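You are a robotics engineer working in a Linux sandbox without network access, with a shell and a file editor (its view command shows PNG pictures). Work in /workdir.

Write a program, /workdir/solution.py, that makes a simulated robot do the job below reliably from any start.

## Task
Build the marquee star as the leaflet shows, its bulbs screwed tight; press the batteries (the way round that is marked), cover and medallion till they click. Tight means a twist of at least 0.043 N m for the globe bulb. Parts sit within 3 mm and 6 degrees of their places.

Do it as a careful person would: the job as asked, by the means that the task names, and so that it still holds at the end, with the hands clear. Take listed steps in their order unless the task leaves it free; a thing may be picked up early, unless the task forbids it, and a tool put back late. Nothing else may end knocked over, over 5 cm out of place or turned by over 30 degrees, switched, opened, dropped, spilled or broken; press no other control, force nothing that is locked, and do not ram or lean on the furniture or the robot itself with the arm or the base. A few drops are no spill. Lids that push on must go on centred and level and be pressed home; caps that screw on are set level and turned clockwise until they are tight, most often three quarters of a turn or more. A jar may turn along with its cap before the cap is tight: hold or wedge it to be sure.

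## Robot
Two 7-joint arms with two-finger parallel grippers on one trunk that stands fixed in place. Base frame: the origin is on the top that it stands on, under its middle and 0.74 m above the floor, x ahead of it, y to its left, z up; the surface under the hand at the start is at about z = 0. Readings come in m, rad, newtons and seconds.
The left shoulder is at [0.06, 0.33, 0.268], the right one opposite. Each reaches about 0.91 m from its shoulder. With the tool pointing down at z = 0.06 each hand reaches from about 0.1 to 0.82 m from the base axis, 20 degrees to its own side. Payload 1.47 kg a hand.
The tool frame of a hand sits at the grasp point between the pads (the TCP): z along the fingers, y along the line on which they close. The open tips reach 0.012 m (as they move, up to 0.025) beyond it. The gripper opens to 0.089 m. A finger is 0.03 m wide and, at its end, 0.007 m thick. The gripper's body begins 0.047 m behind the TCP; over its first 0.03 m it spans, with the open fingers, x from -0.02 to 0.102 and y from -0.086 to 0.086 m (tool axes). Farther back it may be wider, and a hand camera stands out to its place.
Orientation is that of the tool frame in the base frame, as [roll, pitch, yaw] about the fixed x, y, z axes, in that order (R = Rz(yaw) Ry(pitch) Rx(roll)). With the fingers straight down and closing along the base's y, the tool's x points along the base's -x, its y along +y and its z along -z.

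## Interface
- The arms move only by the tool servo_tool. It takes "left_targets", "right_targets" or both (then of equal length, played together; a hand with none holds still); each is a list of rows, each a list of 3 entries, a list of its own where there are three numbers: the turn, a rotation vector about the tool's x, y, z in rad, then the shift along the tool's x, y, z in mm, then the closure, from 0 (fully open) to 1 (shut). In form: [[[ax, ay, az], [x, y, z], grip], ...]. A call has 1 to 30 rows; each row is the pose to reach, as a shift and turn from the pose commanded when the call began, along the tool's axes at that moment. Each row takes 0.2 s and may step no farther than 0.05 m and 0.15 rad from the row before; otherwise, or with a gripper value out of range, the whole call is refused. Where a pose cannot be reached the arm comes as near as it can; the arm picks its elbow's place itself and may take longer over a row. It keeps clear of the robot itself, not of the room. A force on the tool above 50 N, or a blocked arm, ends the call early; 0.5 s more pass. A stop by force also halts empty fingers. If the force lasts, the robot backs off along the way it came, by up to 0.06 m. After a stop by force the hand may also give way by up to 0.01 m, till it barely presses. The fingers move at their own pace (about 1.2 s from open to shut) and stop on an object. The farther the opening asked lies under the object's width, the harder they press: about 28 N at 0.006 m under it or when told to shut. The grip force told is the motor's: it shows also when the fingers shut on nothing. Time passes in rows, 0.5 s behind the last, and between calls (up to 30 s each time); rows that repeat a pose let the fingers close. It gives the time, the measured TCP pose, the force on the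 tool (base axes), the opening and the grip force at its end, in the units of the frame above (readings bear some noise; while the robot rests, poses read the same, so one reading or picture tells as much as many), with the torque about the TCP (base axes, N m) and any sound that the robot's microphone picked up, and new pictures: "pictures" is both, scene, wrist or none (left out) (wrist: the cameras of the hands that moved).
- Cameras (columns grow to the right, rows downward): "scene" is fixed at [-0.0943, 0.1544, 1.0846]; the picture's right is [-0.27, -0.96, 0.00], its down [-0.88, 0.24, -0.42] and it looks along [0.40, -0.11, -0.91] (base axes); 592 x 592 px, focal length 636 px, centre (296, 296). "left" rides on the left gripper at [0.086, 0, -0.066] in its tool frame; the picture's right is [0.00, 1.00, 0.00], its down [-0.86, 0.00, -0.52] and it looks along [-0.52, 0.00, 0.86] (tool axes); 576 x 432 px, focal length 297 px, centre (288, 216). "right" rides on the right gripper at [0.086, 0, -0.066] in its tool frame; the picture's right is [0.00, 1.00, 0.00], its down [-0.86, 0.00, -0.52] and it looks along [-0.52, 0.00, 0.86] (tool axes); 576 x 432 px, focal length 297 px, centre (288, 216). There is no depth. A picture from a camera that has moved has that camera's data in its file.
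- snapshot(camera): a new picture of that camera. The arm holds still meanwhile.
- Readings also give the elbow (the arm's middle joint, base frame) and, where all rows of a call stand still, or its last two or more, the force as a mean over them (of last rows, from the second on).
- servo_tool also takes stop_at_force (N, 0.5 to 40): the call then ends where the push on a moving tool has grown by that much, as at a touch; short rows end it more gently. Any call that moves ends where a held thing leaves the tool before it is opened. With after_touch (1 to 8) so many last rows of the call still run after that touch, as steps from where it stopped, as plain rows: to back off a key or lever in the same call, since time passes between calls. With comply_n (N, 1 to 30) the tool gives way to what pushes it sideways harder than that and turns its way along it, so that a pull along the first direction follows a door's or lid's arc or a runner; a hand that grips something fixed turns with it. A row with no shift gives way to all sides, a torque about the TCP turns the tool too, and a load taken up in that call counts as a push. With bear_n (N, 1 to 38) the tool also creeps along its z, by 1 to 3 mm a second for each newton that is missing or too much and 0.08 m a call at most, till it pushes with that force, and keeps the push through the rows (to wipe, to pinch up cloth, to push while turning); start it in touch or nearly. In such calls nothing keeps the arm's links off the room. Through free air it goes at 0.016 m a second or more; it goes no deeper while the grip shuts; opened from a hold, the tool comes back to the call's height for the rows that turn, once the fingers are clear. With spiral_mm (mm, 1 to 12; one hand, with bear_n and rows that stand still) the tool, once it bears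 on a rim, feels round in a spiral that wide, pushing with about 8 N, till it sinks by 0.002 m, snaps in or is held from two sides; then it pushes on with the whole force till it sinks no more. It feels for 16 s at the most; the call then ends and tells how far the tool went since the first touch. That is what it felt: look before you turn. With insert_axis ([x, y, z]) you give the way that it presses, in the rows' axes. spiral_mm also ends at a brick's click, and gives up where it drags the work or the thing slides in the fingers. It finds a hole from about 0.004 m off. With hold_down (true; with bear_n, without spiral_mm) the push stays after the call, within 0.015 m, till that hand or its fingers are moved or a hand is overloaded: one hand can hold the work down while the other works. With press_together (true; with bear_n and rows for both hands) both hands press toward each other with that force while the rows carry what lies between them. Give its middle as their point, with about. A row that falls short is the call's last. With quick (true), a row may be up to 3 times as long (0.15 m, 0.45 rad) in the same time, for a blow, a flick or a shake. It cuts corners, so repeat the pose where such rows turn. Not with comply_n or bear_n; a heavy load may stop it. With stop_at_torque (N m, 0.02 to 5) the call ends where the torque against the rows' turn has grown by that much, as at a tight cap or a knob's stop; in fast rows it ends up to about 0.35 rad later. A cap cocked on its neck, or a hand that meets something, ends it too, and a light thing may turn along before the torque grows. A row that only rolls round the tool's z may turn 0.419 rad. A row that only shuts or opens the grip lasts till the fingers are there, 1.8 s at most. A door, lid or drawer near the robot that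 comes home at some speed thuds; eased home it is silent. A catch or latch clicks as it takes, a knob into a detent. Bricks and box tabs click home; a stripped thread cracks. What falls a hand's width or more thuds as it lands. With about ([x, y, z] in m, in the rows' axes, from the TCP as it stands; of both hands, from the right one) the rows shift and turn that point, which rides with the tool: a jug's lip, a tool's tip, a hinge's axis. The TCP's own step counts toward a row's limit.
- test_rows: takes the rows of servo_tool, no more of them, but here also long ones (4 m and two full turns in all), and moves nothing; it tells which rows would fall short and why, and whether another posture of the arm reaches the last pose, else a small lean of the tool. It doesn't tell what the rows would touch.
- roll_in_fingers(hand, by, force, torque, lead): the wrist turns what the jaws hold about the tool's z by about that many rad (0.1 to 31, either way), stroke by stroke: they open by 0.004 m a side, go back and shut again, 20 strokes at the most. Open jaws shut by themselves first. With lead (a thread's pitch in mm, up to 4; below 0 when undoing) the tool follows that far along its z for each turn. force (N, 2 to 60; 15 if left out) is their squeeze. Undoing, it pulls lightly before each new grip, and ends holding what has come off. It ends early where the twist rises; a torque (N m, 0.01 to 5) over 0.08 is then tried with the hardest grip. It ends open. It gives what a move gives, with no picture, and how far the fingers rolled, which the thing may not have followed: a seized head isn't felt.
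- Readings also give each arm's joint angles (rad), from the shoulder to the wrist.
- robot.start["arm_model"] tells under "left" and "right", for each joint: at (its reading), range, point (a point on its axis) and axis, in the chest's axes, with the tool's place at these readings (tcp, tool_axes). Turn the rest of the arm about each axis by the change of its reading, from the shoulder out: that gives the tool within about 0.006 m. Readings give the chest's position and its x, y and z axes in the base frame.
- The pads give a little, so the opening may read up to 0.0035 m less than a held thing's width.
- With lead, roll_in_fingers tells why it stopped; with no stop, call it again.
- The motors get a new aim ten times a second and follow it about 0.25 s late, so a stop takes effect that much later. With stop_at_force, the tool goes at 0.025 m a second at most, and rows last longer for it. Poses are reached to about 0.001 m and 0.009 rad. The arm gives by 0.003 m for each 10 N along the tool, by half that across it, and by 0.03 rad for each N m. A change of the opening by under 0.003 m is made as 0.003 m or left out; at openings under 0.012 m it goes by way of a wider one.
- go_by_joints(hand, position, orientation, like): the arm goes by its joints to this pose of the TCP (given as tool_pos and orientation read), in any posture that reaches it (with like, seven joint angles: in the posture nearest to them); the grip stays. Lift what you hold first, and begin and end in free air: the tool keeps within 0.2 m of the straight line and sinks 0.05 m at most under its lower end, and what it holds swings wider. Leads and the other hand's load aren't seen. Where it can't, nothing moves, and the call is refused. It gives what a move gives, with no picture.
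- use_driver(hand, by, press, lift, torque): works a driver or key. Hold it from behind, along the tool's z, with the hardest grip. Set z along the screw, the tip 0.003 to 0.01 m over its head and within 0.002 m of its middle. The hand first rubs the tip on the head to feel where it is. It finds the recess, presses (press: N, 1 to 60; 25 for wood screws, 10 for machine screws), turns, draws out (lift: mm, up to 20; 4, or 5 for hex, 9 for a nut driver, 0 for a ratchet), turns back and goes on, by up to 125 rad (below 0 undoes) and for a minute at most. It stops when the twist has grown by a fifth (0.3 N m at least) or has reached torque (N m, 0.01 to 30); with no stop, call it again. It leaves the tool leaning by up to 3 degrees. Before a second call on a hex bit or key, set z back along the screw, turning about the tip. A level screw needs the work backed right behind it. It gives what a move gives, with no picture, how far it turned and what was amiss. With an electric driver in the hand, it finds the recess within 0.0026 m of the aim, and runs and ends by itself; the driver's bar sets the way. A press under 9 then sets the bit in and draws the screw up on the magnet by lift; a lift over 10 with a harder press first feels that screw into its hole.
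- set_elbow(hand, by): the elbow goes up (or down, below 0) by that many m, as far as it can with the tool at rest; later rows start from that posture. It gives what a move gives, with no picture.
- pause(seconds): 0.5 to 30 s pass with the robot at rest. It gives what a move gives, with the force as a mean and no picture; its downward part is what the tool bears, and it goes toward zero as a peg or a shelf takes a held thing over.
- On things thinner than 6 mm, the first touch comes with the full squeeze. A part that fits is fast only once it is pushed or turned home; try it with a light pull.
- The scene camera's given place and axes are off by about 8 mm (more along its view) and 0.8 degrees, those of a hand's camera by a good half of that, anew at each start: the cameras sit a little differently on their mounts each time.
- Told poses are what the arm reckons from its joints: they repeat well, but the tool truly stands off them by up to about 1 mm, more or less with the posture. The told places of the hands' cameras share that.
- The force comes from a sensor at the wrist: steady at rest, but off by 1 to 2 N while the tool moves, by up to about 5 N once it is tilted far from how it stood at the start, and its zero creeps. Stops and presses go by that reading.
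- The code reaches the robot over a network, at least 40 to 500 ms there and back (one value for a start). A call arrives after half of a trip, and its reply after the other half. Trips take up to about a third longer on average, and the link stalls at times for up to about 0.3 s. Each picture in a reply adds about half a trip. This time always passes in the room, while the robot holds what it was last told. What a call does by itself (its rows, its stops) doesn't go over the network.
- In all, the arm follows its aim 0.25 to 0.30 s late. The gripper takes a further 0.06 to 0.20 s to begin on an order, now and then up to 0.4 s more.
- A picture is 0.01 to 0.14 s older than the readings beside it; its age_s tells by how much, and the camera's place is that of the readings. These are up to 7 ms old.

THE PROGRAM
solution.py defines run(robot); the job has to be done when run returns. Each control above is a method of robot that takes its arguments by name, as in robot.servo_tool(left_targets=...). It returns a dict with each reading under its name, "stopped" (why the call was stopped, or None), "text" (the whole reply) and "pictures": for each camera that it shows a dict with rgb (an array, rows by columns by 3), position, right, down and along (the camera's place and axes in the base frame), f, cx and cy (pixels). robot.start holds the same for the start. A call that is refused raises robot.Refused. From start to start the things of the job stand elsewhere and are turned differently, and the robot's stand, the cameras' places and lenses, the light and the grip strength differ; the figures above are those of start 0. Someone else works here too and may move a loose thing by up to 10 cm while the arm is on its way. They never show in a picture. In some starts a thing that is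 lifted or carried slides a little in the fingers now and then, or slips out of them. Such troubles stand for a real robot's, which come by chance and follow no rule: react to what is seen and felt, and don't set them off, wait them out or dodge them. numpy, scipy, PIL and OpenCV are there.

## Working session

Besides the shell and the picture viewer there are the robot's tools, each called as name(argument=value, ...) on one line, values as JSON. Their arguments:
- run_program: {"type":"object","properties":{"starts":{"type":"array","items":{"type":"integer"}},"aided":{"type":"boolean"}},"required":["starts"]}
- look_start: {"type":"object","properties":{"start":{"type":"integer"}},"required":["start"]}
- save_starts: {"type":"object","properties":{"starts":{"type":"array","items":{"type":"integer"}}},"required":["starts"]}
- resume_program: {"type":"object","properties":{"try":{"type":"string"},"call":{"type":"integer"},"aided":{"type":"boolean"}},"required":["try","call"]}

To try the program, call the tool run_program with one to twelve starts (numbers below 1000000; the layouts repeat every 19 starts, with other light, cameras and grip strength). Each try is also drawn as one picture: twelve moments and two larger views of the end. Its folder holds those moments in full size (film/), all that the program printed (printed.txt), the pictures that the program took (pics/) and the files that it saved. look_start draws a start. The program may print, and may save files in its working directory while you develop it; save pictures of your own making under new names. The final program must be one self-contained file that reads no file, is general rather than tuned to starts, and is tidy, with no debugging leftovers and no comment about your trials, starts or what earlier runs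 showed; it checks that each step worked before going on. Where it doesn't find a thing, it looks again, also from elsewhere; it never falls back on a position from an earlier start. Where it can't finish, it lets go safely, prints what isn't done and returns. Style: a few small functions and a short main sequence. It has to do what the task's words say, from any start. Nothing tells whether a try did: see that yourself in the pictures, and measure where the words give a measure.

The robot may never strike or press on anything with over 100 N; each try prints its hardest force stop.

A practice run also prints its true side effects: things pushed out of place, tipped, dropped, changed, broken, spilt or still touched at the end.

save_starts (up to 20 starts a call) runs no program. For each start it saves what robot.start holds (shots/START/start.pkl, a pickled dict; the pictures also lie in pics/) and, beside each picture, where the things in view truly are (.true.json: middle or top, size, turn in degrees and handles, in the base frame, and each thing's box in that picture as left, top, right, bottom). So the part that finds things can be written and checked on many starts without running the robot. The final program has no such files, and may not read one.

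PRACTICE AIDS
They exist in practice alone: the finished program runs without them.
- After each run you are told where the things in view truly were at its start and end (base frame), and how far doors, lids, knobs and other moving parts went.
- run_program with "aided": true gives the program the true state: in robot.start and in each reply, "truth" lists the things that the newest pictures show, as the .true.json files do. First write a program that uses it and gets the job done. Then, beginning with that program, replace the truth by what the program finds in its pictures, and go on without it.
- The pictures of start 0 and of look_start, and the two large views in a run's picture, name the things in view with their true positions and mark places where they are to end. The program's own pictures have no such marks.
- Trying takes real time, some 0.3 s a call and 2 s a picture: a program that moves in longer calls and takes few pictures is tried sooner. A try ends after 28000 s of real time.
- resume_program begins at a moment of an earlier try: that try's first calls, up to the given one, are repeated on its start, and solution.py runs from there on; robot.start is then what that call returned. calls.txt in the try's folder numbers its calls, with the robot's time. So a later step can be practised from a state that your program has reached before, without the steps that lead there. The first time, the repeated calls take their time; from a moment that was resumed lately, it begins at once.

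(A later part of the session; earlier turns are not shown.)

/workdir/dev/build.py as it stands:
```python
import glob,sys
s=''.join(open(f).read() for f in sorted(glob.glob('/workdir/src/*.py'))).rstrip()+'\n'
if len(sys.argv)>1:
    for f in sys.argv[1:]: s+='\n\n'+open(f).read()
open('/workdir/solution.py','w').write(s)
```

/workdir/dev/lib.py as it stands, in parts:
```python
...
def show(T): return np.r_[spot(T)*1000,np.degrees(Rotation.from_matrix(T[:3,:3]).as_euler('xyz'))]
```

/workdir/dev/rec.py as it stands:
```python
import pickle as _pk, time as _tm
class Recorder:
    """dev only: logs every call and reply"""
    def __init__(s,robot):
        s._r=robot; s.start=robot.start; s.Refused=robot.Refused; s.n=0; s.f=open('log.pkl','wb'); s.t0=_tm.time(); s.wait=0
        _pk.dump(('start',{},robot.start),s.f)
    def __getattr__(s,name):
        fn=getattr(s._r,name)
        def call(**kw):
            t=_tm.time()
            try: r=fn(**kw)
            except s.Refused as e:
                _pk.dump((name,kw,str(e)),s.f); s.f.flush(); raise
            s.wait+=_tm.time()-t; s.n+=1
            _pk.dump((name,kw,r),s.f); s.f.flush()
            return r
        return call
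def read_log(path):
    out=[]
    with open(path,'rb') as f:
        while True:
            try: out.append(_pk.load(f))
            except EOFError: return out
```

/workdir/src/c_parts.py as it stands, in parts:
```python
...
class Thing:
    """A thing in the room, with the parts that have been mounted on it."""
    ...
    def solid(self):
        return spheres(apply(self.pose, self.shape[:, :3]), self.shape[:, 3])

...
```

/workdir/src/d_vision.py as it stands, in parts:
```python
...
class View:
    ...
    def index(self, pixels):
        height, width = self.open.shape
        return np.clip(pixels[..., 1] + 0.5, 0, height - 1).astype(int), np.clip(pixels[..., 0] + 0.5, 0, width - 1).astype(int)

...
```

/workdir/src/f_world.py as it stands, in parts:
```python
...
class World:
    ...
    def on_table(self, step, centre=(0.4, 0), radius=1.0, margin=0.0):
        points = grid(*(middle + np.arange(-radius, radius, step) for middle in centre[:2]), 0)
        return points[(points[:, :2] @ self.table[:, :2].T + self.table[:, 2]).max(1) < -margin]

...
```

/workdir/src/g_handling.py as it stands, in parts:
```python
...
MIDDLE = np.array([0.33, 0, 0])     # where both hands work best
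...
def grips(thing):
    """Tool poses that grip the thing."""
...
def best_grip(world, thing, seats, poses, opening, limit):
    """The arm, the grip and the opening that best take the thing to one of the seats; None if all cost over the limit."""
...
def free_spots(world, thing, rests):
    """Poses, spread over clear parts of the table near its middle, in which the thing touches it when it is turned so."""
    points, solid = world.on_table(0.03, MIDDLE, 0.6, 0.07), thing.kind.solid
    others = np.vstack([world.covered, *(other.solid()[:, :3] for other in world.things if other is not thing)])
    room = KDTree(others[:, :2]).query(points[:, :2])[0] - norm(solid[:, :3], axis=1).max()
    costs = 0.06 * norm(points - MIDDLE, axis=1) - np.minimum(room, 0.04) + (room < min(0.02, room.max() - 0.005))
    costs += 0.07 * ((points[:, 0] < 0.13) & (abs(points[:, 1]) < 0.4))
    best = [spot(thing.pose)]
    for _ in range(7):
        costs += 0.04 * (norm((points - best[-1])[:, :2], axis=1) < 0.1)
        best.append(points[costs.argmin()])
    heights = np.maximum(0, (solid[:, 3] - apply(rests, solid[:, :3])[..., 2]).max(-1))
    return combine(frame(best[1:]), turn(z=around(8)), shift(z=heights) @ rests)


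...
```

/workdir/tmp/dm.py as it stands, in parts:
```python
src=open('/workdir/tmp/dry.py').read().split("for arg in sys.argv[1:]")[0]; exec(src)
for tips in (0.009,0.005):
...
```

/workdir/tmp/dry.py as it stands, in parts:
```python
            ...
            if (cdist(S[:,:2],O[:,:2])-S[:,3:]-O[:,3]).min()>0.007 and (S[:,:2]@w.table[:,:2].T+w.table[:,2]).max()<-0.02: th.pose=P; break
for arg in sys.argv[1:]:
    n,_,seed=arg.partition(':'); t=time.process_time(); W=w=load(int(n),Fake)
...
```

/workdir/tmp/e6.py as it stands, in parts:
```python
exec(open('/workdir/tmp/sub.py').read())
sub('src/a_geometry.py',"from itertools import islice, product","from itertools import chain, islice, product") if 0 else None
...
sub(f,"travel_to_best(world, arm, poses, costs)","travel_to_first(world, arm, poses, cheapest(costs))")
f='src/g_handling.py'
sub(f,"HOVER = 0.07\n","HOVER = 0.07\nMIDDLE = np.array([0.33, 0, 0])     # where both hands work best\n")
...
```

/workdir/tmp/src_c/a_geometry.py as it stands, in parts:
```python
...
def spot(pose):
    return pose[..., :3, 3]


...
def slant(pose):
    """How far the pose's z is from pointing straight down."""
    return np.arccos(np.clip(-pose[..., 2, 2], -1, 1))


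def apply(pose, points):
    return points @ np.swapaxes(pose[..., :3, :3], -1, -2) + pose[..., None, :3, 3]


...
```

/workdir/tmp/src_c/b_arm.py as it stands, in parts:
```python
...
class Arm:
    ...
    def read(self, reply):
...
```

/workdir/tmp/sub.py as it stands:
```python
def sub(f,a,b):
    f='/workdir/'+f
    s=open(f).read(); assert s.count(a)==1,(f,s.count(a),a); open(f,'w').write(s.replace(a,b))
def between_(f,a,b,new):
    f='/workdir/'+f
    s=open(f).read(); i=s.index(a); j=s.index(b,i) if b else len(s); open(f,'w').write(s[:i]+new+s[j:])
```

```bash
cd /workdir && cat src/c_parts.py && ls runs | tail -30
```

```text
# ---------------------------------------------------------------- the parts

@dataclass(eq=False)
class Kind:
    name: str
    solid: np.ndarray        # spheres that fill it
    probes: list             # (colour, whether it should show, points) groups that tell it; the first is its middle
    step: float              # how finely to search for it
    turns: np.ndarray        # the headings to try in a search
    edges: object = None     # gives (points, directions, colour that is stronger inside) groups for an eye point
    twins: np.ndarray = field(default_factory=lambda: np.eye(4)[None])  # turns that leave its outline as it is
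    marks: tuple = ()        # probes that tell the twins apart
    badge: tuple = ()        # a colour and its points, by which the mounted part marks the shell
    height: float = 0.0      # of its origin over what it rests on
    width: float = 0.0       # where it is gripped
    tips: float = 0.0        # how high the fingertips end there, in its own frame
    leeway: tuple = ()       # by how much a grip may be shifted along the tool's x and z and turned about them
    ways: int = 12           # from how many sides it can be gripped
    tilt: float = 0.7        # and how far the tool may be tilted then
    margin: float = -0.02    # how far inside the table's edge it is looked for
    tolerance: float = 1.0   # by how many pixels its edges may be off
    rest: np.ndarray = field(default_factory=lambda: np.eye(4))  # its upright frame, if it has fallen over


RED, BLUE, YELLOW = np.array([(1, 0, 0), (0, 0, 1), (0, 0.65, -1)])
FIFTHS = turn(z=around(5))
SOCKETS = ring(0.072, 0, 5)
HOLES = np.array([(-.0665, .03, 0), (0, .03, 0), (.0665, .03, 0), (-.0333, -.03, 0), (.0333, -.03, 0)])
STANDS = frame(HOLES + (0, 0, 0.046), (0, np.pi, 0))
GLOBE = 0.02


def copies(points, places):
    return (points + places[:, None]).reshape(-1, 3)


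def circle(radius, z, places=np.zeros((1, 3)), count=24):
    """Edge points of level circles; a negative radius makes holes."""
    return copies(ring(abs(radius), z, count), places), np.tile(np.cross((0, 0, radius), ring(1, 0, count)), (len(places), 1))


def silhouette(points, eye, step=0.003):
    """The outline of the convex hull of the points as it is seen from the eye."""
    sight = unit(points.mean(0) - eye)
    across = unit(np.cross(sight, (0.3, 0.5, 0.1)))
    rays = (points - eye) / ((points - eye) @ sight)[:, None]
    return sides(points[ConvexHull(rays @ np.c_[across, np.cross(across, sight)]).vertices], step)


def shell_edges(eye):
    return [(*sides(star(0.1345, 0.0677, 0.042), 0.006), RED)]


def face_edges(eye):
    return [(*sides(star(0.125, 0.063, 0.0025), 0.006), BLUE), (*circle(-0.011, 0.0025, SOCKETS, 12), BLUE)]


def holder_edges(eye):
    return [(*sides(rectangle(0.095, 0.055, 0.019), 0.008), RED), (*circle(-0.0065, 0.019, HOLES, 12), RED)]


def cover_edges(eye):
    foot, along = sides(rectangle(0.029, 0.029, 0), 0.002)
    shown = (abs(foot[:, 1]) > 0.0285) & (eye[1] * np.sign(foot[:, 1]) > 0.06)
    return [(*sides(rectangle(0.0286, 0.0286, 0.016), 0.002), None), (foot[shown], along[shown], None)]


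def medallion_edges(eye):
    points, along = circle(1, 0, count=40)
    facing = points @ unit(eye)
    return [(points[shown] * radius + (0, 0, z), along[shown], inside) for radius, z, shown, inside
            in ((0.0207, 0, facing > 0.2, None), (0.0207, 0.0192, facing < 2, None), (0.0107, 0.0235, facing < 0.15, RED))]


def cover_outline(eye):
    points, along = silhouette(np.vstack([rectangle(0.0286, 0.0287, z) for z in (0, 0.016)]), eye, 0.002)
    points[(points[:, 2] < 0.0005) & (abs(points[:, 1]) < 0.0285), 2] = 0.014     # between the skirts there is only the plate
    return points, along, (1, -1.5, 0.5)


def medallion_outline(eye):
    return *silhouette(np.vstack([ring(0.0207, z, 48) for z in (0, 0.0192)]), eye), (0.3, -1.3, 1)


def battery_edges(eye, blue=None, red=None, seam=None):
    bands = [apply(turn(y=np.pi / 2), ring(0.007, x)) for x in (-0.025, 0.0238, 0.0095)]
    points, along = silhouette(np.vstack(bands[:2]), eye)
    plus = points[:, 0] > 0.0095
    groups = [(points[~plus], along[~plus], blue), (points[plus], along[plus], red)]
    for band, inside in zip(bands, (None, None, seam)):
        outward = band * (0, 1, 1)
        shown = (unit(outward) * unit(eye - band)).sum(1) > 0.25
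        groups.append((band[shown], np.cross((1, 0, 0), outward[shown]), inside))
    return groups


def wrapper_edges(eye):
    """The battery's edges by their changes of colour, so that its white lettering does not count."""
    return battery_edges(eye, (-0.3, -0.3, 1), (1, -1, 0), (1, 0, -1))


def globe_edges(eye):
    sight, sine = unit(eye), GLOBE / norm(eye)
    across = unit(np.cross(sight, (0.3, 0.5, 0.1)))
    limb = GLOBE * ring(np.sqrt(1 - sine ** 2), sine, 96) @ np.array([across, np.cross(sight, across), sight])
    limb = limb[limb[:, 2] < 0.016]
    return [(limb, np.cross(sight, limb), None)]


def stem_edges(eye):
    stem, along = silhouette(np.vstack([ring(0.0054, 0.024), ring(0.0054, 0.0368), ring(0.003, 0.04)]), eye, 0.001)
    shown = beside_globe(stem, eye) & (stem[:, 2] > 0.0255)
    return [(stem[shown], along[shown], YELLOW)]


def bulb_edges(eye):
    return globe_edges(eye) + stem_edges(eye)


def beside_globe(points, eye):
    """Whether points, given from the globe's middle, are not behind it."""
    return (norm(np.cross(unit(points - eye), eye), axis=-1) > GLOBE + 0.001) | (points @ eye > 0)


def fallen(kind, rest, edges, turns, ways, probes):
    """The same part lying another way up; its edges are given in its upright frame."""
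    def turned_edges(eye):
        points, along, inside = edges(spot(inv(rest) @ frame(eye)))
        return [(apply(rest, points), along @ rest[:3, :3].T, inside)]

    return replace(kind, solid=spheres(apply(rest, kind.solid[:, :3])), probes=probes, turns=turns, edges=turned_edges,
                   twins=np.eye(4)[None], ways=ways, tilt=1.1, margin=0.035, tolerance=2, rest=rest)


def leaflet_plane(across, up):
    points = grid(0, across, up)
    return points + vectors(x=0.55 * points[:, 2])


LEAFLET = Kind(
    "leaflet",
    spheres(np.vstack([leaflet_plane(np.linspace(-.205, .205, 29), np.linspace(.005, .26, 20)),
                       grid(np.linspace(0.01, 0.19, 13), (-0.205, 0.205), 0),
                       grid(0.19, (-0.205, 0.205), np.linspace(0, 0.05, 5))]), 0.008),
    [("table", False, leaflet_plane((-0.02, 0.02), (0.02, 0.05))),
     ("white", True, leaflet_plane(np.linspace(-0.2, 0.2, 9), 0.007)),
     ("white", True, leaflet_plane((-0.203, 0.203), np.linspace(0.02, 0.25, 5))),
     ("table", False, leaflet_plane(np.linspace(-0.18, 0.18, 4), (0.05, 0.15, 0.24))),
     ("table", True, grid(-0.012, np.linspace(-0.2, 0.2, 9), 0)),
     ("table", True, leaflet_plane((-0.225, 0.225), (0.0, 0.015)))],
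    0.014, around(72), margin=0.05)
SHELL = Kind(
    "shell",
    spheres(np.vstack([*(sides(star(0.133, 0.0665, z), 0.005)[0] for z in (0.041, 0.027, 0.013)),
                       star(0.1335, 0.066, 0.041), copies(ring(0.0085, 0.035, 10), SOCKETS),
                       copies(ring(0.0135, 0.027, 14), SOCKETS),
                       grid(np.linspace(-0.025, 0.025, 11), (-0.0277, 0.0277), 0.0203)]), 0.001),
    [("table", False, ring(0.05, 0.03, 10)),
     ("gold", True, sides(star(0.1305, 0.066, 0.042), 0.03)[0]),
     ("table", False, ring(0.12, 0.042, 5)),
     ("table", True, sides(star(0.155, 0.08, 0.042), 0.03)[0])],
    0.012, around(50)[:10], shell_edges, FIFTHS,
    marks=(("red", True, grid((-0.015, 0.015), (-0.0145, -0.012, -0.0095), 0.007)),))
FACE = Kind(
    "face",
    spheres(np.vstack([*(sides(star(0.125 * part, 0.063 * part, 0.002), 0.007)[0] for part in np.linspace(0.3, 1, 8)),
                       star(0.125, 0.063, 0.002), ring(0.013, 0.019, 12)])),
    [("white", True, ring(0.035, 0.003, 8)),
     ("white", True, sides(star(0.112, 0.056, 0.003), 0.04)[0]),
     ("white", False, sides(star(0.14, 0.071, 0.003), 0.04)[0]),
     ("white", False, copies(ring(0.005, 0.002, 3), SOCKETS))],
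    0.01, around(50)[:10], face_edges, FIFTHS, width=0.026, tips=0.005, leeway=(0.005, 0.003, 0, 0.26))
HOLDER = Kind(
    "holder", spheres(sheet(0.095, 0.055, 0.019)),
    [("wood", True, ring(0.018, 0.019, 6)),
     ("wood", True, sides(rectangle(0.089, 0.049, 0.019), 0.03)[0]),
     ("wood", False, sides(rectangle(0.106, 0.066, 0.012), 0.03)[0])],
    0.008, around(48)[:24], holder_edges, turn(z=around(2)),
    marks=(("wood", False, copies(ring(0.003, 0.019, 3), HOLES)),))
REST = Kind(
    "battery rest", spheres(sheet(0.035, 0.04, 0.004)),
    [("table", False, ring(0.02, 0.004, 6)),
     ("wood", True, grid((-.028, -.014, 0, .014, .028), (-.036, -.005, .005, .036), .004)),
     ("table", True, sides(rectangle(0.042, 0.047, 0.002), 0.02)[0])],
    0.007, around(24)[:12])
BATTERY = Kind(
    "battery", spheres(vectors(x=np.linspace(-0.018, 0.018, 7)), 0.007),
    [("blue", True, ring(0.003, 0.003, 4)),
     ("blue", True, grid(np.linspace(-0.021, 0.005, 5), (-0.0045, 0, 0.0045), 0.002)),
     ("red", True, grid((0.012, 0.021), (-0.0045, 0.0045), 0.002)),
     ("blue", False, sides(rectangle(0.031, 0.011, 0), 0.01)[0])],
    0.003, around(36), battery_edges, badge=("red", grid((0.012, 0.021), (-0.0045, 0.0045), -0.002)),
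    height=0.007, width=0.0138, tips=-0.0045, leeway=(0.003, 0.002, 0.22, 0), ways=2)
COVER = Kind(
    "cover", spheres(np.vstack([sheet(0.029, 0.029, 0.016), sides(rectangle(0.029, 0.029, 0), 0.006)[0]])),
    [("dark", True, ring(0.015, 0.016, 6)),
     ("dark", True, sides(rectangle(0.025, 0.025, 0.016), 0.01)[0]),
     ("dark", True, rectangle(0.026, 0.026, 0.016)),
     ("dark", False, sides(rectangle(0.037, 0.037, 0.01), 0.012)[0])],
    0.005, around(32)[:8], cover_edges, turn(z=around(4)), width=0.0577, tips=0.005, leeway=(0.012, 0.003, 0, 0), ways=4)
MEDALLION = Kind(
    "medallion", spheres(np.vstack([*(ring(0.021, z) for z in (0, 0.01, 0.02)), ring(0.011, 0.024, 12)])),
    [("blue", True, ring(0.017, 0.02, 12)),
     ("warm", True, ring(0.0075, 0.0235, 8)),
     ("blue", False, ring(0.031, 0.012, 12))],
    0.004, around(1), medallion_edges, width=0.0413, tips=0.005, leeway=(0.006, 0.005, 0, 0.26))
BULB = Kind(
    "bulb", spheres(vectors(z=(0, 0.021, 0.028, 0.035)), (GLOBE, 0.008, 0.006, 0.006)),
    [("cream", True, ring(0.008, 0, 6)),
     ("cream", True, ring(0.016, 0, 12)),
     ("cream", False, ring(0.027, 0, 16))],
    0.005, around(1), bulb_edges, height=GLOBE, width=0.0393, tips=-0.01, leeway=(0.007, 0.004, 0.3, 0.4))
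GLOBE_ALONE, STEM_ALONE = replace(BULB, edges=globe_edges), replace(BULB, edges=stem_edges)
WRAPPER = replace(BATTERY, edges=wrapper_edges)

# The ways in which a part can lie, a quarter turn apart: upright, on edge and upside down.
POSTURES = {
    COVER: [COVER,
            fallen(COVER, shift(x=-0.008, z=0.0286) @ turn(y=np.pi / 2), cover_outline, around(32), 2,
                   [("dark", True, vectors(z=(0.02, 0.03, 0.04))),
                    ("dark", True, grid(0.003, np.linspace(-0.024, 0.024, 5), (0.02, 0.03, 0.04))),
                    ("dark", False, sides(rectangle(0.018, 0.038, 0), 0.012)[0]),
                    ("dark", False, sides(rectangle(0.018, 0.038, 0.062), 0.012)[0])]),
            fallen(COVER, shift(z=0.016) @ turn(y=np.pi), cover_outline, around(32)[:16], 2,
                   [("dark", True, ring(0.015, 0.002, 6)),
                    ("dark", True, sides(rectangle(0.025, 0.025, 0.002), 0.01)[0]),
                    ("dark", True, grid(np.linspace(-0.026, 0.026, 5), (-0.027, 0.027), 0.013)),
                    ("dark", False, sides(rectangle(0.035, 0.037, 0.004), 0.012)[0])])],
    MEDALLION: [MEDALLION,
                fallen(MEDALLION, shift(x=-0.01, z=0.0207) @ turn(y=np.pi / 2), medallion_outline, around(24), 2,
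                       [("blue", True, ring(0.004, 0.03, 4)),
                        ("blue", True, apply(shift(z=0.0207) @ turn(y=np.pi / 2), ring(0.018, (-0.007, 0.007) * 8, 16))),
                        ("warm", True, grid(0.012, (-0.004, 0, 0.004), 0.029)),
                        ("blue", False, sides(rectangle(0.024, 0.029, 0.02), 0.012)[0])]),
                fallen(MEDALLION, shift(z=0.024) @ turn(y=np.pi), medallion_outline, around(1), 12,
                       [("blue", True, ring(0.017, 0.023, 12)),
                        ("warm", False, ring(0.0075, 0.0235, 8)),
                        ("blue", False, ring(0.031, 0.014, 12))])]}

# Where the parts lie in the shell before they are pressed or screwed home, in the order of the leaflet.
SEATS = {BATTERY: shift(x=(-0.015, 0.015), z=0.018) @ turn(z=-np.pi / 2),
         COVER: shift(z=(0.0102,)) @ turn(z=np.pi / 2),
         FACE: shift(z=(0.028,)),
         BULB: frame(SOCKETS + (0, 0, 0.0655), (0, np.pi, 0)),
         MEDALLION: shift(z=(0.033,))}


class Thing:
    """A thing in the room, with the parts that have been mounted on it."""

    def __init__(self, kind, pose):
        self.kind, self.pose = kind, pose
        self.shape, self.marks, self.parts = kind.solid, list(kind.marks), []

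    def solid(self):
        return spheres(apply(self.pose, self.shape[:, :3]), self.shape[:, 3])

    def has_left(self, pose):
        return abs(self.solid() - Thing(self.kind, pose).solid()).max() > 0.005

    def mount(self, kind, seat):
        self.parts.append((kind, seat))
        self.shape = np.vstack([self.shape, Thing(kind, seat).solid()])
        self.marks = [(kind.badge[0], True, apply(seat, kind.badge[1])) for seat in self.seats(kind) if kind.badge]

    def seats(self, kind):
        return [seat for mounted, seat in self.parts if mounted is kind]


022_start79
022_start80
022_start84
022_start91
025_start100
025_start101
025_start102
025_start108
025_start113
025_start74
025_start93
025_start95
025_start96
025_start97
025_start98
025_start99
026_start103
026_start104
026_start105
026_start106
026_start107
026_start109
026_start110
026_start111
026_start112
026_start116
026_start117
026_start118
028_start0
028_start5
```

```bash
cd /workdir && export OMP_NUM_THREADS=1 OPENBLAS_NUM_THREADS=1 && cat > tmp/dbg1.py <<'E'
src=open('/workdir/tmp/dry.py').read()
i=src.index('for arg in sys.argv[1:]')
exec(src[:i])
_hf=handy_first
def handy_first(world,kind,spots,order,seats):
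    print('order',[(show(spots[i])[[0,1,5]].round().tolist()) for i in order])
    for i in order:
        th=Thing(kind,spots[i]); r=best_grip(world,th,seats,grips(th),kind.width+.014,np.inf)
        print(i,r and (r[0].name,np.degrees(slant(r[1]))))
    print('spots',np.unique((spot(spots)*100).round(),axis=0).tolist())
    return _hf(world,kind,spots,order,seats)
exec(src[i:])
E
FLIP=c2 python tmp/dbg1.py 0:1 | cut -c1-700
```

```text
order [[630.0, -270.0, -45.0], [630.0, -270.0, -45.0], [630.0, -270.0, 0.0], [630.0, -270.0, 0.0]]
7 None
39 None
32 None
0 None
spots [[3.0, 57.0, 0.0], [12.0, 51.0, 0.0], [54.0, 57.0, 0.0], [63.0, -27.0, 0.0]]
0:1 FAIL no hand can take the cover to its place [('cover', [630.0, -270.0, 0.0, 0.0, 0.0, -45.0])] 4s 19 [304.1  33.1 -19.] COr29[2.1+2.5] >61 @63,-27 SHIFTinf SHIFTinf SHIFTinf 
```

```bash
cd /workdir && export OMP_NUM_THREADS=1 OPENBLAS_NUM_THREADS=1 && cat > tmp/e.py <<'E'
exec(open('/workdir/tmp/sub.py').read())
sub('src/g_handling.py','''    points, solid = world.on_table(0.03, MIDDLE, 0.6, 0.07), thing.kind.solid
''','''    points, solid = world.on_table(0.03, MIDDLE, 0.6, 0.07), apply(rests, thing.kind.solid[:, :3])
''')
sub('src/g_handling.py','''- norm(solid[:, :3], axis=1).max()
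''','''- norm(solid[..., :2], axis=-1).max()
''')
sub('src/g_handling.py','''(solid[:, 3] - apply(rests, solid[:, :3])[..., 2]).max(-1))''','''(thing.kind.solid[:, 3] - solid[..., 2]).max(-1))''')
E
python tmp/e.py && python dev/build.py && (FLIP=c2 timeout 500 python tmp/dry.py 0:1 1:1 2:1 3:1 4:1 5:1 6:1 7:1 8:1 9:1 0:2 1:2 2:2 3:2 > tmp/d1.txt 2>&1 & FLIP=c2 timeout 500 python tmp/dry.py 10:1 11:1 12:1 13:1 14:1 15:1 16:1 17:1 18:1 15:2 16:2 > tmp/d2.txt 2>&1; wait; cat tmp/d1.txt tmp/d2.txt | cut -c1-200)
```

```text
0:1 OK 4s 55 [304.1  33.1 -19.] COr29[2.1+2.4] >61 @54,-21 COr38[0.9+1.9] >52 @60,-30 COr0[0.1+0.1] >0 | 
1:1 OK 6s 60 [ 237.1 -504.1  167.] COr52[1.4+1.1] >38 @39,3 COl27[0.6+2.4] >63 @42,39 COl0[0.0+0.1] >0 | 
2:1 OK 6s 52 [190.1 -67.1  91.] COr29[0.5+2.4] >61 @54,-24 COr27[1.1+2.6] >63 @42,-30 COr0[0.0+0.2] >0 | 
3:1 OK 5s 58 [348.1 168.1  22.] COl29[0.8+2.4] >61 @27,27 COr27[0.8+2.7] >63 @51,30 COl0[0.0+0.1] >0 | 
4:1 OK 3s 58 [ 178.1 -163.1 -128.] COl52[1.5+1.1] >38 @36,27 COl61[1.7+0.7] >29 @42,15 COr0[0.1+0.1] >0 | 
5:1 OK 5s 59 [101.1 149.1  29.] COr52[3.3+1.1] >38 @30,-24 COl38[1.2+1.8] >52 @15,9 COr0[0.0+0.2] >0 | 
6:1 OK 12s 55 [174.1 239.1 173.] COr52*[1.9+1.2] >38 @27,-27 COr27[2.0+2.6] >63 @63,-6 COr0[0.2+0.1] >0 | 
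7:1 OK 4s 55 [145.1  78.1  19.] COr52[1.4+1.0] >38 @51,-15 COr61[1.7+0.7] >29 @15,-15 COl0[0.1+0.1] >0 | 
8:1 OK 6s 53 [  95.1 -108.1  -61.] COl52[2.6+1.0] >38 @24,3 COl27[1.7+2.7] >63 @21,33 COl29[1.0+0.7] >29 | 
9:1 OK 5s 58 [443.1 -55.1  13.] COl29[1.2+2.5] >61 @24,21 COr27[0.9+2.5] >63 @27,-45 COr14[0.3+0.3] >14 | 
0:2 OK 4s 52 [ 254.1 -105.1   33.] COl52[1.3+1.0] >38 @51,-9 COr61[1.7+0.7] >29 @36,-30 COr0[0.1+0.1] >0 | 
1:2 OK 14s 54 [ 186.1 -278.1   -8.] COl29*[2.2+3.1] >61 @36,18 COl61[1.7+0.7] >29 @33,33 COl0[0.3+0.1] >0 | 
2:2 OK 5s 55 [204.1 -62.1 -80.] COr29[0.9+2.4] >61 @42,-21 COr38[0.8+1.8] >52 @48,0 COr0[0.1+0.2] >0 | 
3:2 FAIL no hand can take the cover to its place [('cover', [267.0, 198.0, 0.0, 0.0, 0.0, -105.0])] 7s 4 [ 267.1  198.1 -105.] SHIFTinf SHIFTinf SHIFTinf 
10:1 OK 4s 58 [ 210.1 -215.1   35.] COl52[1.5+1.0] >38 @24,33 COl38[0.8+1.8] >52 @45,27 COl0[0.0+0.2] >0 | 
11:1 OK 11s 72 [  70.1 -148.1   84.] SHIFTinf COl14[0.8+0.3] >14 @42,39 COl52[1.4+1.1] >38 @45,-21 COr38[1.5+1.8] >52 @54,-30 COr0[0.1+0.2] >0 | 
12:1 OK 4s 52 [ 431.1 -250.1  101.] COr52[1.3+1.1] >38 @57,-27 COr61[1.8+0.7] >29 @33,-33 COr0[0.4+0.1] >0 | 
13:1 OK 4s 61 [458.1 -64.1  10.] COl52[1.4+1.0] >38 @36,42 COl27[1.0+2.4] >63 @33,54 COl14[0.2+0.6] >14 | 
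14:1 OK 10s 64 [204.1 206.1 -54.] SHIFTinf COr0[1.4+0.0] >0 @45,-27 COr52[1.3+1.1] >38 @24,-12 COr61[1.8+0.7] >29 @27,-36 COr14[0.4+0.4] >14 | 
15:1 OK 13s 65 [125.1 136.1 -72.] SHIFTinf COr0*[1.0+0.0] >0 @39,-24 COr52[1.3+1.1] >38 @39,-21 COr27[0.5+2.5] >63 @60,-27 COr0[0.1+0.1] >0 | 
16:1 OK 6s 56 [183.1 123.1 144.] COr52[1.3+1.0] >38 @54,-6 COr61[1.8+0.7] >29 @24,-27 COl0[0.2+0.3] >0 | 
17:1 OK 5s 60 [ 199.1 -124.1   68.] COl52[1.5+1.0] >38 @57,-27 COr27[2.0+2.8] >63 @51,-18 COr0[0.1+0.1] >0 | 
18:1 OK 4s 61 [269.1 -15.1  41.] COl29[0.6+2.4] >61 @27,27 COr27[0.8+2.5] >63 @57,-21 COr0[0.1+0.1] >0 | 
15:2 OK 4s 53 [123.1 168.1  35.] COr29[3.1+2.4] >61 @51,-18 COr38[0.9+1.8] >52 @57,-27 COr0[0.1+0.1] >0 | 
16:2 OK 5s 54 [158.1 113.1 -97.] COl29[2.1+2.4] >61 @51,-9 COr27[0.7+2.5] >63 @36,-30 COr0[0.1+0.2] >0 | 
```

```bash
cd /workdir && python dev/build.py dev/hooks.py && python -c "import ast;ast.parse(open('solution.py').read())"
```

```text
(no output)
```

run_program(starts=[116,117], aided=true)

```text
start 116: the program ran to its end; ended at 1614 s after 848 calls; force stops 0; side effects: none; picture: runs/029_start116/film.png
truly, at the start (base frame, m): star shell middle [0.292, 0.251, 0.021], turned 9.0 degrees; star face middle [0.233, 0.551, 0.01], turned -164.0 degrees; battery middle [0.178, 0.024, 0.011], turned -81.0 degrees; battery middle [0.223, 0.031, 0.011], turned 99.0 degrees; battery cover middle [0.204, -0.095, 0.008], turned -33.0 degrees; globe bulb middle [0.211, -0.189, 0.016], turned -31.0 degrees; globe bulb middle [0.027, 0.133, 0.016], turned 129.0 degrees; globe bulb middle [0.322, -0.278, 0.016], turned 3.0 degrees; globe bulb middle [0.445, -0.11, 0.016], turned -74.0 degrees; globe bulb middle [0.083, -0.183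, 0.016], turned 95.0 degrees; medallion middle [0.098, -0.11, 0.013], turned 156.0 degrees; bulb holder middle [0.332, -0.055, 0.01], turned -90.0 degrees; battery rest middle [0.201, 0.028, 0.004], turned -81.0 degrees; leaflet middle [0.588, 0.318, 0.133], turned -88.0 degrees
truly, at the end (base frame, m): star shell middle [0.297, 0.262, 0.021], turned -1.0 degrees; star face middle [0.305, 0.239, 0.038], turned -145.0 degrees; globe bulb middle [0.253, 0.192, 0.051], turned -73.0 degrees; globe bulb middle [0.229, 0.273, 0.051], turned -77.0 degrees; globe bulb middle [0.299, 0.321, 0.051], turned 70.0 degrees; globe bulb middle [0.338, 0.19, 0.051], turned -41.0 degrees; globe bulb middle [0.366, 0.27, 0.051], turned -22.0 degrees; medallion middle [0.298, 0.249, 0.044], turned 135.0 degrees; battery rest middle [0.201, 0.028, 0.004], turned -81.0 degrees; leaflet middle [0.588, 0.318, 0.133], turned -88.0 degrees; bulb holder middle [0.333, -0.055, 0.01], turned -90.0 degrees
Not done: nothing

start 117: the program ran to its end; ended at 1433 s after 785 calls; force stops 0; side effects: none; picture: runs/029_start117/film.png
truly, at the start (base frame, m): star shell middle [0.521, 0.087, 0.021], turned -77.0 degrees; star face middle [0.826, -0.015, 0.01], turned 0.0 degrees; battery middle [0.271, 0.076, 0.011], turned 177.0 degrees; battery middle [0.268, 0.03, 0.011], turned -3.0 degrees; battery cover middle [0.148, 0.173, 0.008], turned -80.0 degrees; globe bulb middle [0.031, 0.118, 0.016], turned -120.0 degrees; globe bulb middle [0.324, 0.187, 0.016], turned -87.0 degrees; globe bulb middle [0.192, 0.001, 0.022], turned 94.0 degrees; globe bulb middle [0.441, -0.111, 0.016], turned 178.0 degrees; globe bulb middle [0.279, -0.214, 0.016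], turned -74.0 degrees; medallion middle [0.188, -0.239, 0.013], turned 67.0 degrees; leaflet middle [0.581, -0.303, 0.133], turned -176.0 degrees; battery rest middle [0.27, 0.053, 0.004], turned 177.0 degrees; bulb holder middle [0.182, -0.074, 0.01], turned 176.0 degrees
truly, at the end (base frame, m): star shell middle [0.519, 0.086, 0.021], turned -81.0 degrees; star face middle [0.496, 0.09, 0.038], turned 63.0 degrees; globe bulb middle [0.538, 0.02, 0.051], turned 25.0 degrees; globe bulb middle [0.517, 0.155, 0.051], turned -120.0 degrees; globe bulb middle [0.577, 0.095, 0.051], turned 139.0 degrees; globe bulb middle [0.455, 0.034, 0.051], turned 104.0 degrees; globe bulb middle [0.442, 0.117, 0.051], turned -49.0 degrees; medallion middle [0.506, 0.085, 0.044], turned -160.0 degrees; battery rest middle [0.27, 0.053, 0.004], turned 177.0 degrees; bulb holder middle [0.181, -0.075, 0.01], turned 176.0 degrees; leaflet middle [0.581, -0.303, 0.133], turned -176.0 degrees
Not done: nothing
```

```bash
cd /workdir && grep -nE "SETBACK|==|MOUNTED|NO |parts|REFUSED|choose" runs/029_start116/dev.txt | cut -c1-230 | head -70; echo; grep -nE "SETBACK|==|MOUNTED|NO |parts|REFUSED|face" runs/029_start117/dev.txt | cut -c1-230 | head -50
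```

```text
1:  2    3 == clear_hands
2:  2    3 == survey
5: 55   87 parts True leaflet 494 319 0; shell 295 239 0; face 229 562 0; holder 333 -52 0; battery rest 201 29 0; battery 222 30 11; battery 177 23 11; cover 205 -93 0; medallion 98 -108 0; bulb 83 -190 18; bulb 202 -185 21; bulb
6: 55   87 == fit_battery
7: 55   87 choose inf battery [222.4  29.9  11. ] ('right', 'tilt 0') 0.4s
9: 62  122 choose inf battery [223.7  31.2  11. ] ('right', 'tilt 0') 0.4s
21: 87  168 MOUNTED battery
22: 88  170 == fit_battery
23: 88  170 choose inf battery [177.3  22.6  11. ] ('right', 'tilt 0') 0.5s
25: 92  175 choose inf battery [178.3  23.3  11. ] ('right', 'tilt 0') 0.5s
37:117  218 MOUNTED battery
38:118  220 == fit_cover
39:118  220 == inspect
41:126  232 == inspect
43:129  236 choose inf cover [ 226.  -115.9    0. ] ('right', 'tilt 14') 0.1s
45:137  251 choose inf cover [ 226.6 -116.     0. ] ('right', 'tilt 14') 0.1s
56:161  292 MOUNTED cover
57:162  294 == fit_face
58:162  294 choose inf face [228.9 562.4   0. ] ('left', 'tilt 0') 0.4s
60:170  310 choose inf face [230.5 563.6   0. ] ('left', 'tilt 0') 0.2s
73:194  350 MOUNTED face
74:194  350 == fit_bulb
75:194  350 == stand_bulb
76:194  350 choose 3.5 bulb [  82.9 -189.5   18.5] None 0.3s
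77:194  350 choose 3.5 bulb [ 202.3 -185.3   20.8] ('left', 'tilt 37') 0.6s
79:199  358 choose 3.5 bulb [ 201.8 -187.    18.9] ('left', 'tilt 37') 0.6s
82:207  371 REFUSED go_by_joints left load True room 30 30 self 30 30 q [ 1.4  0.2  0.1  2.2 -1.1  0.7  2. ] -> [ 1.   0.3  0.1  2.1 -0.6  1.1 -1.3]
89:218  394 choose inf bulb [363.2 -22.1  45.8] ('right', 'tilt 0') 0.2s
91:226  408 choose inf bulb [363.1 -21.6  45.4] ('right', 'tilt 0') 0.2s
105:299  552 MOUNTED bulb
106:301  555 == fit_bulb
107:301  555 == stand_bulb
108:301  555 choose 3.5 bulb [  82.9 -189.5   18.5] None 0.3s
109:301  555 choose 3.5 bulb [ 29.7 123.1  17.1] None 0.3s
110:301  555 choose 3.5 bulb [ 314.1 -279.4   20.7] ('left', 'tilt 14') 0.7s
112:309  570 choose 3.5 bulb [ 313.8 -281.9   19.1] None 1.2s
113:309  570 choose 3.5 bulb [ 438.5 -101.6   17. ] ('right', 'tilt 29') 0.6s
115:317  584 choose 3.5 bulb [ 439.9 -103.3   18.8] ('right', 'tilt 37') 0.6s
124:335  620 choose inf bulb [ 302.2 -121.7   45.9] ('right', 'tilt 0') 0.2s
126:339  623 choose inf bulb [ 301.7 -121.2   45.4] ('right', 'tilt 0') 0.2s
139:412  764 MOUNTED bulb
140:414  768 == fit_bulb
141:414  768 == stand_bulb
142:414  768 choose 3.5 bulb [  82.9 -189.5   18.5] None 0.3s
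143:414  768 choose 3.5 bulb [ 29.7 123.1  17.1] None 0.3s
144:414  768 choose 3.5 bulb [ 313.8 -281.9   19.1] None 1.1s
145:414  768 == shift_one
146:414  768 choose 3.5 bulb [  82.9 -189.5   18.5] ('left', 'tilt 14') 0.4s
148:422  782 choose 3.5 bulb [  84.  -191.9   19.3] ('left', 'tilt 14') 0.4s
153:436  814 choose 5.6 bulb [480.   0.  20.] ('left', 'tilt 29') 2.0s
155:440  820 choose 5.6 bulb [482.2  -0.8  18.9] ('left', 'tilt 29') 2.0s
157:443  825 choose 5.6 bulb [482.8  -1.1  18.6] ('left', 'tilt 29') 0.7s
166:461  858 choose inf bulb [303.2  11.9  45.3] ('left', 'tilt 1') 0.2s
168:465  862 choose inf bulb [302.5  11.4  45.5] ('left', 'tilt 0') 0.2s
179:533  991 MOUNTED bulb
180:535  994 == fit_bulb
181:535  994 == stand_bulb
182:535  994 choose 3.5 bulb [ 29.7 123.1  17.1] None 0.3s
183:535  994 choose 3.5 bulb [ 313.8 -281.9   19.1] None 1.1s
184:535  994 == shift_one
185:535  994 choose 3.5 bulb [ 29.7 123.1  17.1] ('left', 'tilt 14') 0.5s
187:542 1008 choose 3.5 bulb [ 30.  124.4  18.9] ('left', 'tilt 14') 0.5s
190:551 1029 REFUSED go_by_joints left load True room 30 30 self 30 30 q [ 1.  -0.4  0.1  2.6  1.4 -0.9  0.7] -> [ 0.9 -0.1  0.1  2.4  0.5 -0.1 -0.6]
191:551 1029 REFUSED go_by_joints left load True room 30 30 self 30 30 q [ 1.  -0.4  0.1  2.6  1.4 -0.9  0.7] -> [ 0.9 -0.3  0.1  2.3  0.7  0.2  0. ]
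192:551 1029 REFUSED go_by_joints left load True room 30 30 self 30 30 q [ 1.  -0.4  0.1  2.6  1.4 -0.9  0.7] -> [ 0.9 -0.3  0.1  2.3  0.7  0.2  0. ]
193:551 1029 REFUSED go_by_joints left load True room 30 30 self 30 30 q [ 1.  -0.4  0.1  2.6  1.4 -0.9  0.7] -> [ 0.9 -0.3  0.1  2.3  0.7  0.2  0. ]
196:566 1091 choose 5.6 bulb [480.   0.  20.] ('right', 'tilt 29') 0.6s
198:573 1106 choose 5.6 bulb [478.5 -12.9  19. ] ('right', 'tilt 29') 0.7s
200:576 1110 choose 5.6 bulb [478.5 -12.6  19.2] ('right', 'tilt 29') 0.5s
209:594 1146 choose inf bulb [ 301.4 -119.2   47. ] ('right', 'tilt 0') 0.5s

1:  2    3 == clear_hands
2:  2    3 == survey
5: 55   83 parts True leaflet 575 -210 0; shell 507 84 0; face 825 -27 0; holder 180 -74 0; battery rest 268 54 0; battery 267 30 11; battery 270 77 11; cover 147 173 0; medallion 186 -239 0; bulb 273 -207 19; bulb 326 196 19; bul
6: 55   83 == fit_battery
21: 84  149 MOUNTED battery
22: 85  151 == fit_battery
37:114  196 MOUNTED battery
38:115  197 == fit_cover
39:115  197 == inspect
56:152  265 MOUNTED cover
57:153  267 == fit_face
58:153  267 choose inf face [825.  -26.9   0. ] ('right', 'tilt 29') 0.2s
59:157  271   see face True sup 0.99 [825.5 -27.9   0.    0.    0.   17.6] moved 1.1 err 1/-1/-0
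60:157  271 choose inf face [825.5 -27.9   0. ] ('right', 'tilt 29') 0.2s
61:162  278   see face True sup 1.00 [825.5 -27.7   0.    0.    0.   17.6] moved 0.2 err 1/-1/-0
63:168  287   hold face sup 0.99 change [ 0.3 -0.2  0.3  0.1  0.1 -0.4] err 1/-1/-0
65:169  287   hold face sup 0.99 change [-0. -0. -0. -0.  0.  0.] err 1/-1/-0
67:172  291   hold face sup 0.97 change [-0.1 -0.3  0.1  0.1  0.   0.3] err 1/0/2
69:175  294   hold face sup 0.99 change [-0.3  0.3  0.3 -0.   0.   0. ] err 1/-0/0
71:178  300   hold face sup 0.96 change [ 0.5 -0.4 -0.5  0.  -0.   0. ] err 1/0/0
75:182  309 MOUNTED face
76:182  309 == fit_bulb
77:182  309 == stand_bulb
83:194  331 REFUSED go_by_joints right load True room 30 30 self 30 30 q [ 0.9 -0.4  0.2  2.8 -0.6  1.   2.4] -> [ 1.1 -0.1 -0.   2.5  0.1  1.3  0.1]
105:282  491 MOUNTED bulb
106:284  494 == fit_bulb
107:284  494 == stand_bulb
133:385  671 MOUNTED bulb
134:387  674 == fit_bulb
135:387  674 == stand_bulb
164:483  853 MOUNTED bulb
165:485  856 == fit_bulb
166:485  856 == stand_bulb
169:485  856 == shift_one
205:607 1075 MOUNTED bulb
206:609 1078 == fit_bulb
207:609 1078 == stand_bulb
209:609 1078 == shift_one
213:615 1088 REFUSED go_by_joints left load False room 30 30 self 30 21 q [ 1.  -0.6  0.6  2.9 -2.7 -0.6 -0.1] -> [ 1.  -0.8  0.4  2.6 -2.8 -1.1 -0.1]
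218:630 1115 REFUSED go_by_joints left load True room 30 30 self 30 30 q [ 0.5 -0.5  0.3  2.7 -1.9 -0.5 -1.4] -> [ 0.4 -0.5  0.2  2.6 -1.3  0.1 -0.9]
219:630 1115 REFUSED go_by_joints left load True room 30 30 self 30 30 q [ 0.5 -0.5  0.3  2.7 -1.9 -0.5 -1.4] -> [ 0.4 -0.4  0.1  2.3 -1.   0.4 -1.1]
220:630 1115 REFUSED go_by_joints left load True room 30 30 self 30 30 q [ 0.5 -0.5  0.3  2.7 -1.9 -0.5 -1.4] -> [ 0.4 -0.4  0.1  2.3 -1.   0.4 -1.1]
221:630 1115 REFUSED go_by_joints left load True room 30 30 self 30 30 q [ 0.5 -0.5  0.3  2.7 -1.9 -0.5 -1.4] -> [ 0.4 -0.4  0.1  2.3 -1.   0.4 -1.1]
251:740 1344 MOUNTED bulb
252:742 1348 == fit_medallion
271:776 1427 MOUNTED medallion
272:777 1429 == clear_hands
```

View /workdir/runs/029_start116/film.png

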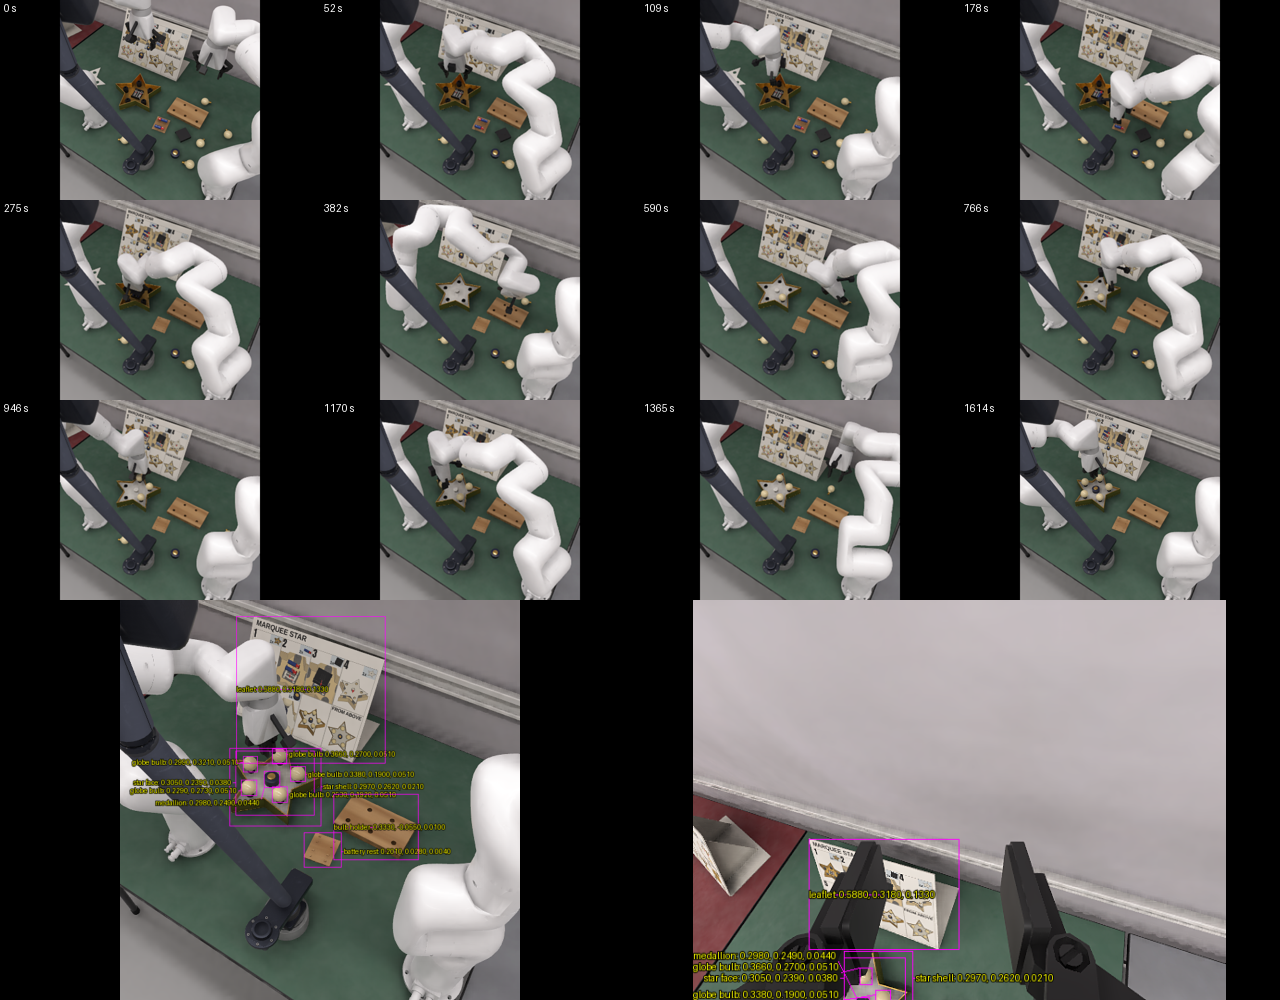

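```bash
cd /workdir && cat dev/replay.py dev/rec.py; ls dev; sed -n 135,160p runs/026_start116/calls.txt | cut -c1-160; echo; sed -n 145,185p runs/026_start117/calls.txt | cut -c1-160; cat runs/026_start117/printed.txt
```

```text
NAMES={'shell':'star shell','face':'star face','holder':'bulb holder','battery rest':'battery rest','battery':'battery','cover':'battery cover','medallion':'medallion','bulb':'globe bulb','leaflet':'leaflet'}
MID={'shell':(0.0129,0,0.021),'bulb':(0,0,0.01),'holder':(0,0,.0095),'cover':(0,0,.008),'medallion':(0,0,.0125),'leaflet':(.092,0,.133),'battery rest':(0,0,.004),'face':(0,0,.0095)}
def err(truth,kind,pose):
    """(xy error mm, z error mm, yaw error deg) against the nearest true thing"""
    c=[t for t in truth if t['name']==NAMES[kind.name]]
    if not c: return (np.nan,)*3
    poses=pose@FIFTHS@shift(x=0.012) if kind is FACE else pose[None]
    P=spot(poses@frame(MID.get(kind.name,(0,0,0))))
    D=cdist(P[:,:2],np.array([t['centre'][:2] for t in c])); i,j=np.unravel_index(D.argmin(),D.shape); t=c[j]
    h=np.degrees(heading(pose))
    wrap=lambda a,m:(a+m/2)%m-m/2
    if kind is BULB: y=wrap(np.degrees(np.arctan2(pose[1,2],pose[0,2]))-t['yaw']-180,360) if t['tilt']>10 else 0; return 1000*D[i,j],1000*(P[i,2]-t['centre'][2]),y,np.degrees(slant(pose))-t['tilt']
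    y={'shell':wrap(h-t['yaw']-90,360),'face':wrap(h-t['yaw']-90,72),'holder':wrap(h-t['yaw'],360),'cover':wrap(h-t['yaw'],180),'medallion':0,'leaflet':wrap(h-t['yaw']-90,360),'battery rest':wrap(h-t['yaw'],180)}.get(kind.name,wrap(h-t['yaw'],360))
    return 1000*D[i,j],1000*(P[i,2]-t['centre'][2]),y
def fmt(e): return '/'.join('%.0f'%x for x in e)
class Replay:
    class Refused(Exception): pass
    def __init__(s,run):
        L=read_log(run+'/log.pkl'); s.start=L[0][2]; s.shots=[]; T={}; state=s.start
        for name,kw,rep in L:
            if isinstance(rep,str): continue
            for t in rep.get('truth',[]): T[(t['name'],tuple(t['centre']))]=t
            if 'left_tool_pos' in rep: state=rep
            if name=='snapshot': s.shots.append((state,kw['camera'],rep))
        s.truth=list(T.values()); s.k=0
    def snapshot(s,camera):
        state,cam,rep=s.shots[s.k]; s.k+=1; assert cam==camera,(cam,camera)
        for a in s.world.arms: a.read(state)
        return rep
import pickle as _pk, time as _tm
class Recorder:
    """dev only: logs every call and reply"""
    def __init__(s,robot):
        s._r=robot; s.start=robot.start; s.Refused=robot.Refused; s.n=0; s.f=open('log.pkl','wb'); s.t0=_tm.time(); s.wait=0
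        _pk.dump(('start',{},robot.start),s.f)
    def __getattr__(s,name):
        fn=getattr(s._r,name)
        def call(**kw):
            t=_tm.time()
            try: r=fn(**kw)
            except s.Refused as e:
                _pk.dump((name,kw,str(e)),s.f); s.f.flush(); raise
            s.wait+=_tm.time()-t; s.n+=1
            _pk.dump((name,kw,r),s.f); s.f.flush()
            return r
        return call
def read_log(path):
    out=[]
    with open(path,'rb') as f:
        while True:
            try: out.append(_pk.load(f))
            except EOFError: return out
__pycache__
base0.py
build.py
exp0.py
exp_med.py
exp_touch.py
fake.py
flip.py
hooks.py
kin0.py
lib.py
main_survey.py
rec.py
replay.py
vis0.py
135 260.4 s snapshot
136 262.1 s go_by_joints
137 262.5 s test_rows
138 263.6 s servo_tool
139 266.8 s servo_tool
140 267.2 s snapshot
141 269.9 s servo_tool
142 271.6 s servo_tool
143 273.3 s servo_tool
144 277.4 s go_by_joints
145 279.7 s servo_tool
146 281.9 s go_by_joints
147 284.6 s go_by_joints
148 288.2 s go_by_joints
149 288.7 s test_rows
150 289.2 s snapshot
151 291.1 s go_by_joints
152 291.6 s test_rows
153 292.0 s snapshot
154 294.0 s go_by_joints
155 294.4 s test_rows
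156 294.9 s snapshot
157 300.2 s go_by_joints
158 300.7 s test_rows
159 301.1 s snapshot
160 304.5 s go_by_joints

145 270.2 s servo_tool
146 271.8 s go_by_joints
147 272.2 s test_rows
148 272.5 s snapshot
149 274.0 s servo_tool
150 277.2 s servo_tool
151 280.1 s servo_tool
152 283.0 s servo_tool
153 284.5 s servo_tool
154 286.3 s servo_tool
155 289.0 s go_by_joints
156 289.4 s test_rows
157 289.8 s snapshot
158 291.3 s go_by_joints
159 291.7 s test_rows
160 293.0 s servo_tool
161 295.9 s servo_tool
162 296.3 s snapshot
163 299.0 s servo_tool
164 299.5 s snapshot
165 307.8 s servo_tool
166 311.5 s servo_tool
167 313.7 s go_by_joints
168 319.1 s go_by_joints
169 319.4 s test_rows
170 319.8 s snapshot
171 321.6 s go_by_joints
172 322.1 s test_rows
173 322.5 s snapshot
174 325.0 s go_by_joints
175 325.4 s test_rows
176 325.9 s snapshot
177 331.9 s go_by_joints
178 332.3 s test_rows
179 332.7 s snapshot
180 336.0 s go_by_joints
181 336.4 s test_rows
182 336.7 s snapshot
183 344.1 s go_by_joints
184 344.5 s test_rows
185 344.9 s snapshot
Setback: no hand can take the face to its place
Setback: no hand can take the face to its place
Setback: no hand can take the face to its place
Setback: no hand can take the face to its place
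Setback: no hand can take the face to its place
Setback: no hand can take the face to its place
Setback: no hand can take the face to its place
Setback: no hand can take the face to its place
Not done: face, bulb, bulb, bulb, bulb, bulb, medallion
```

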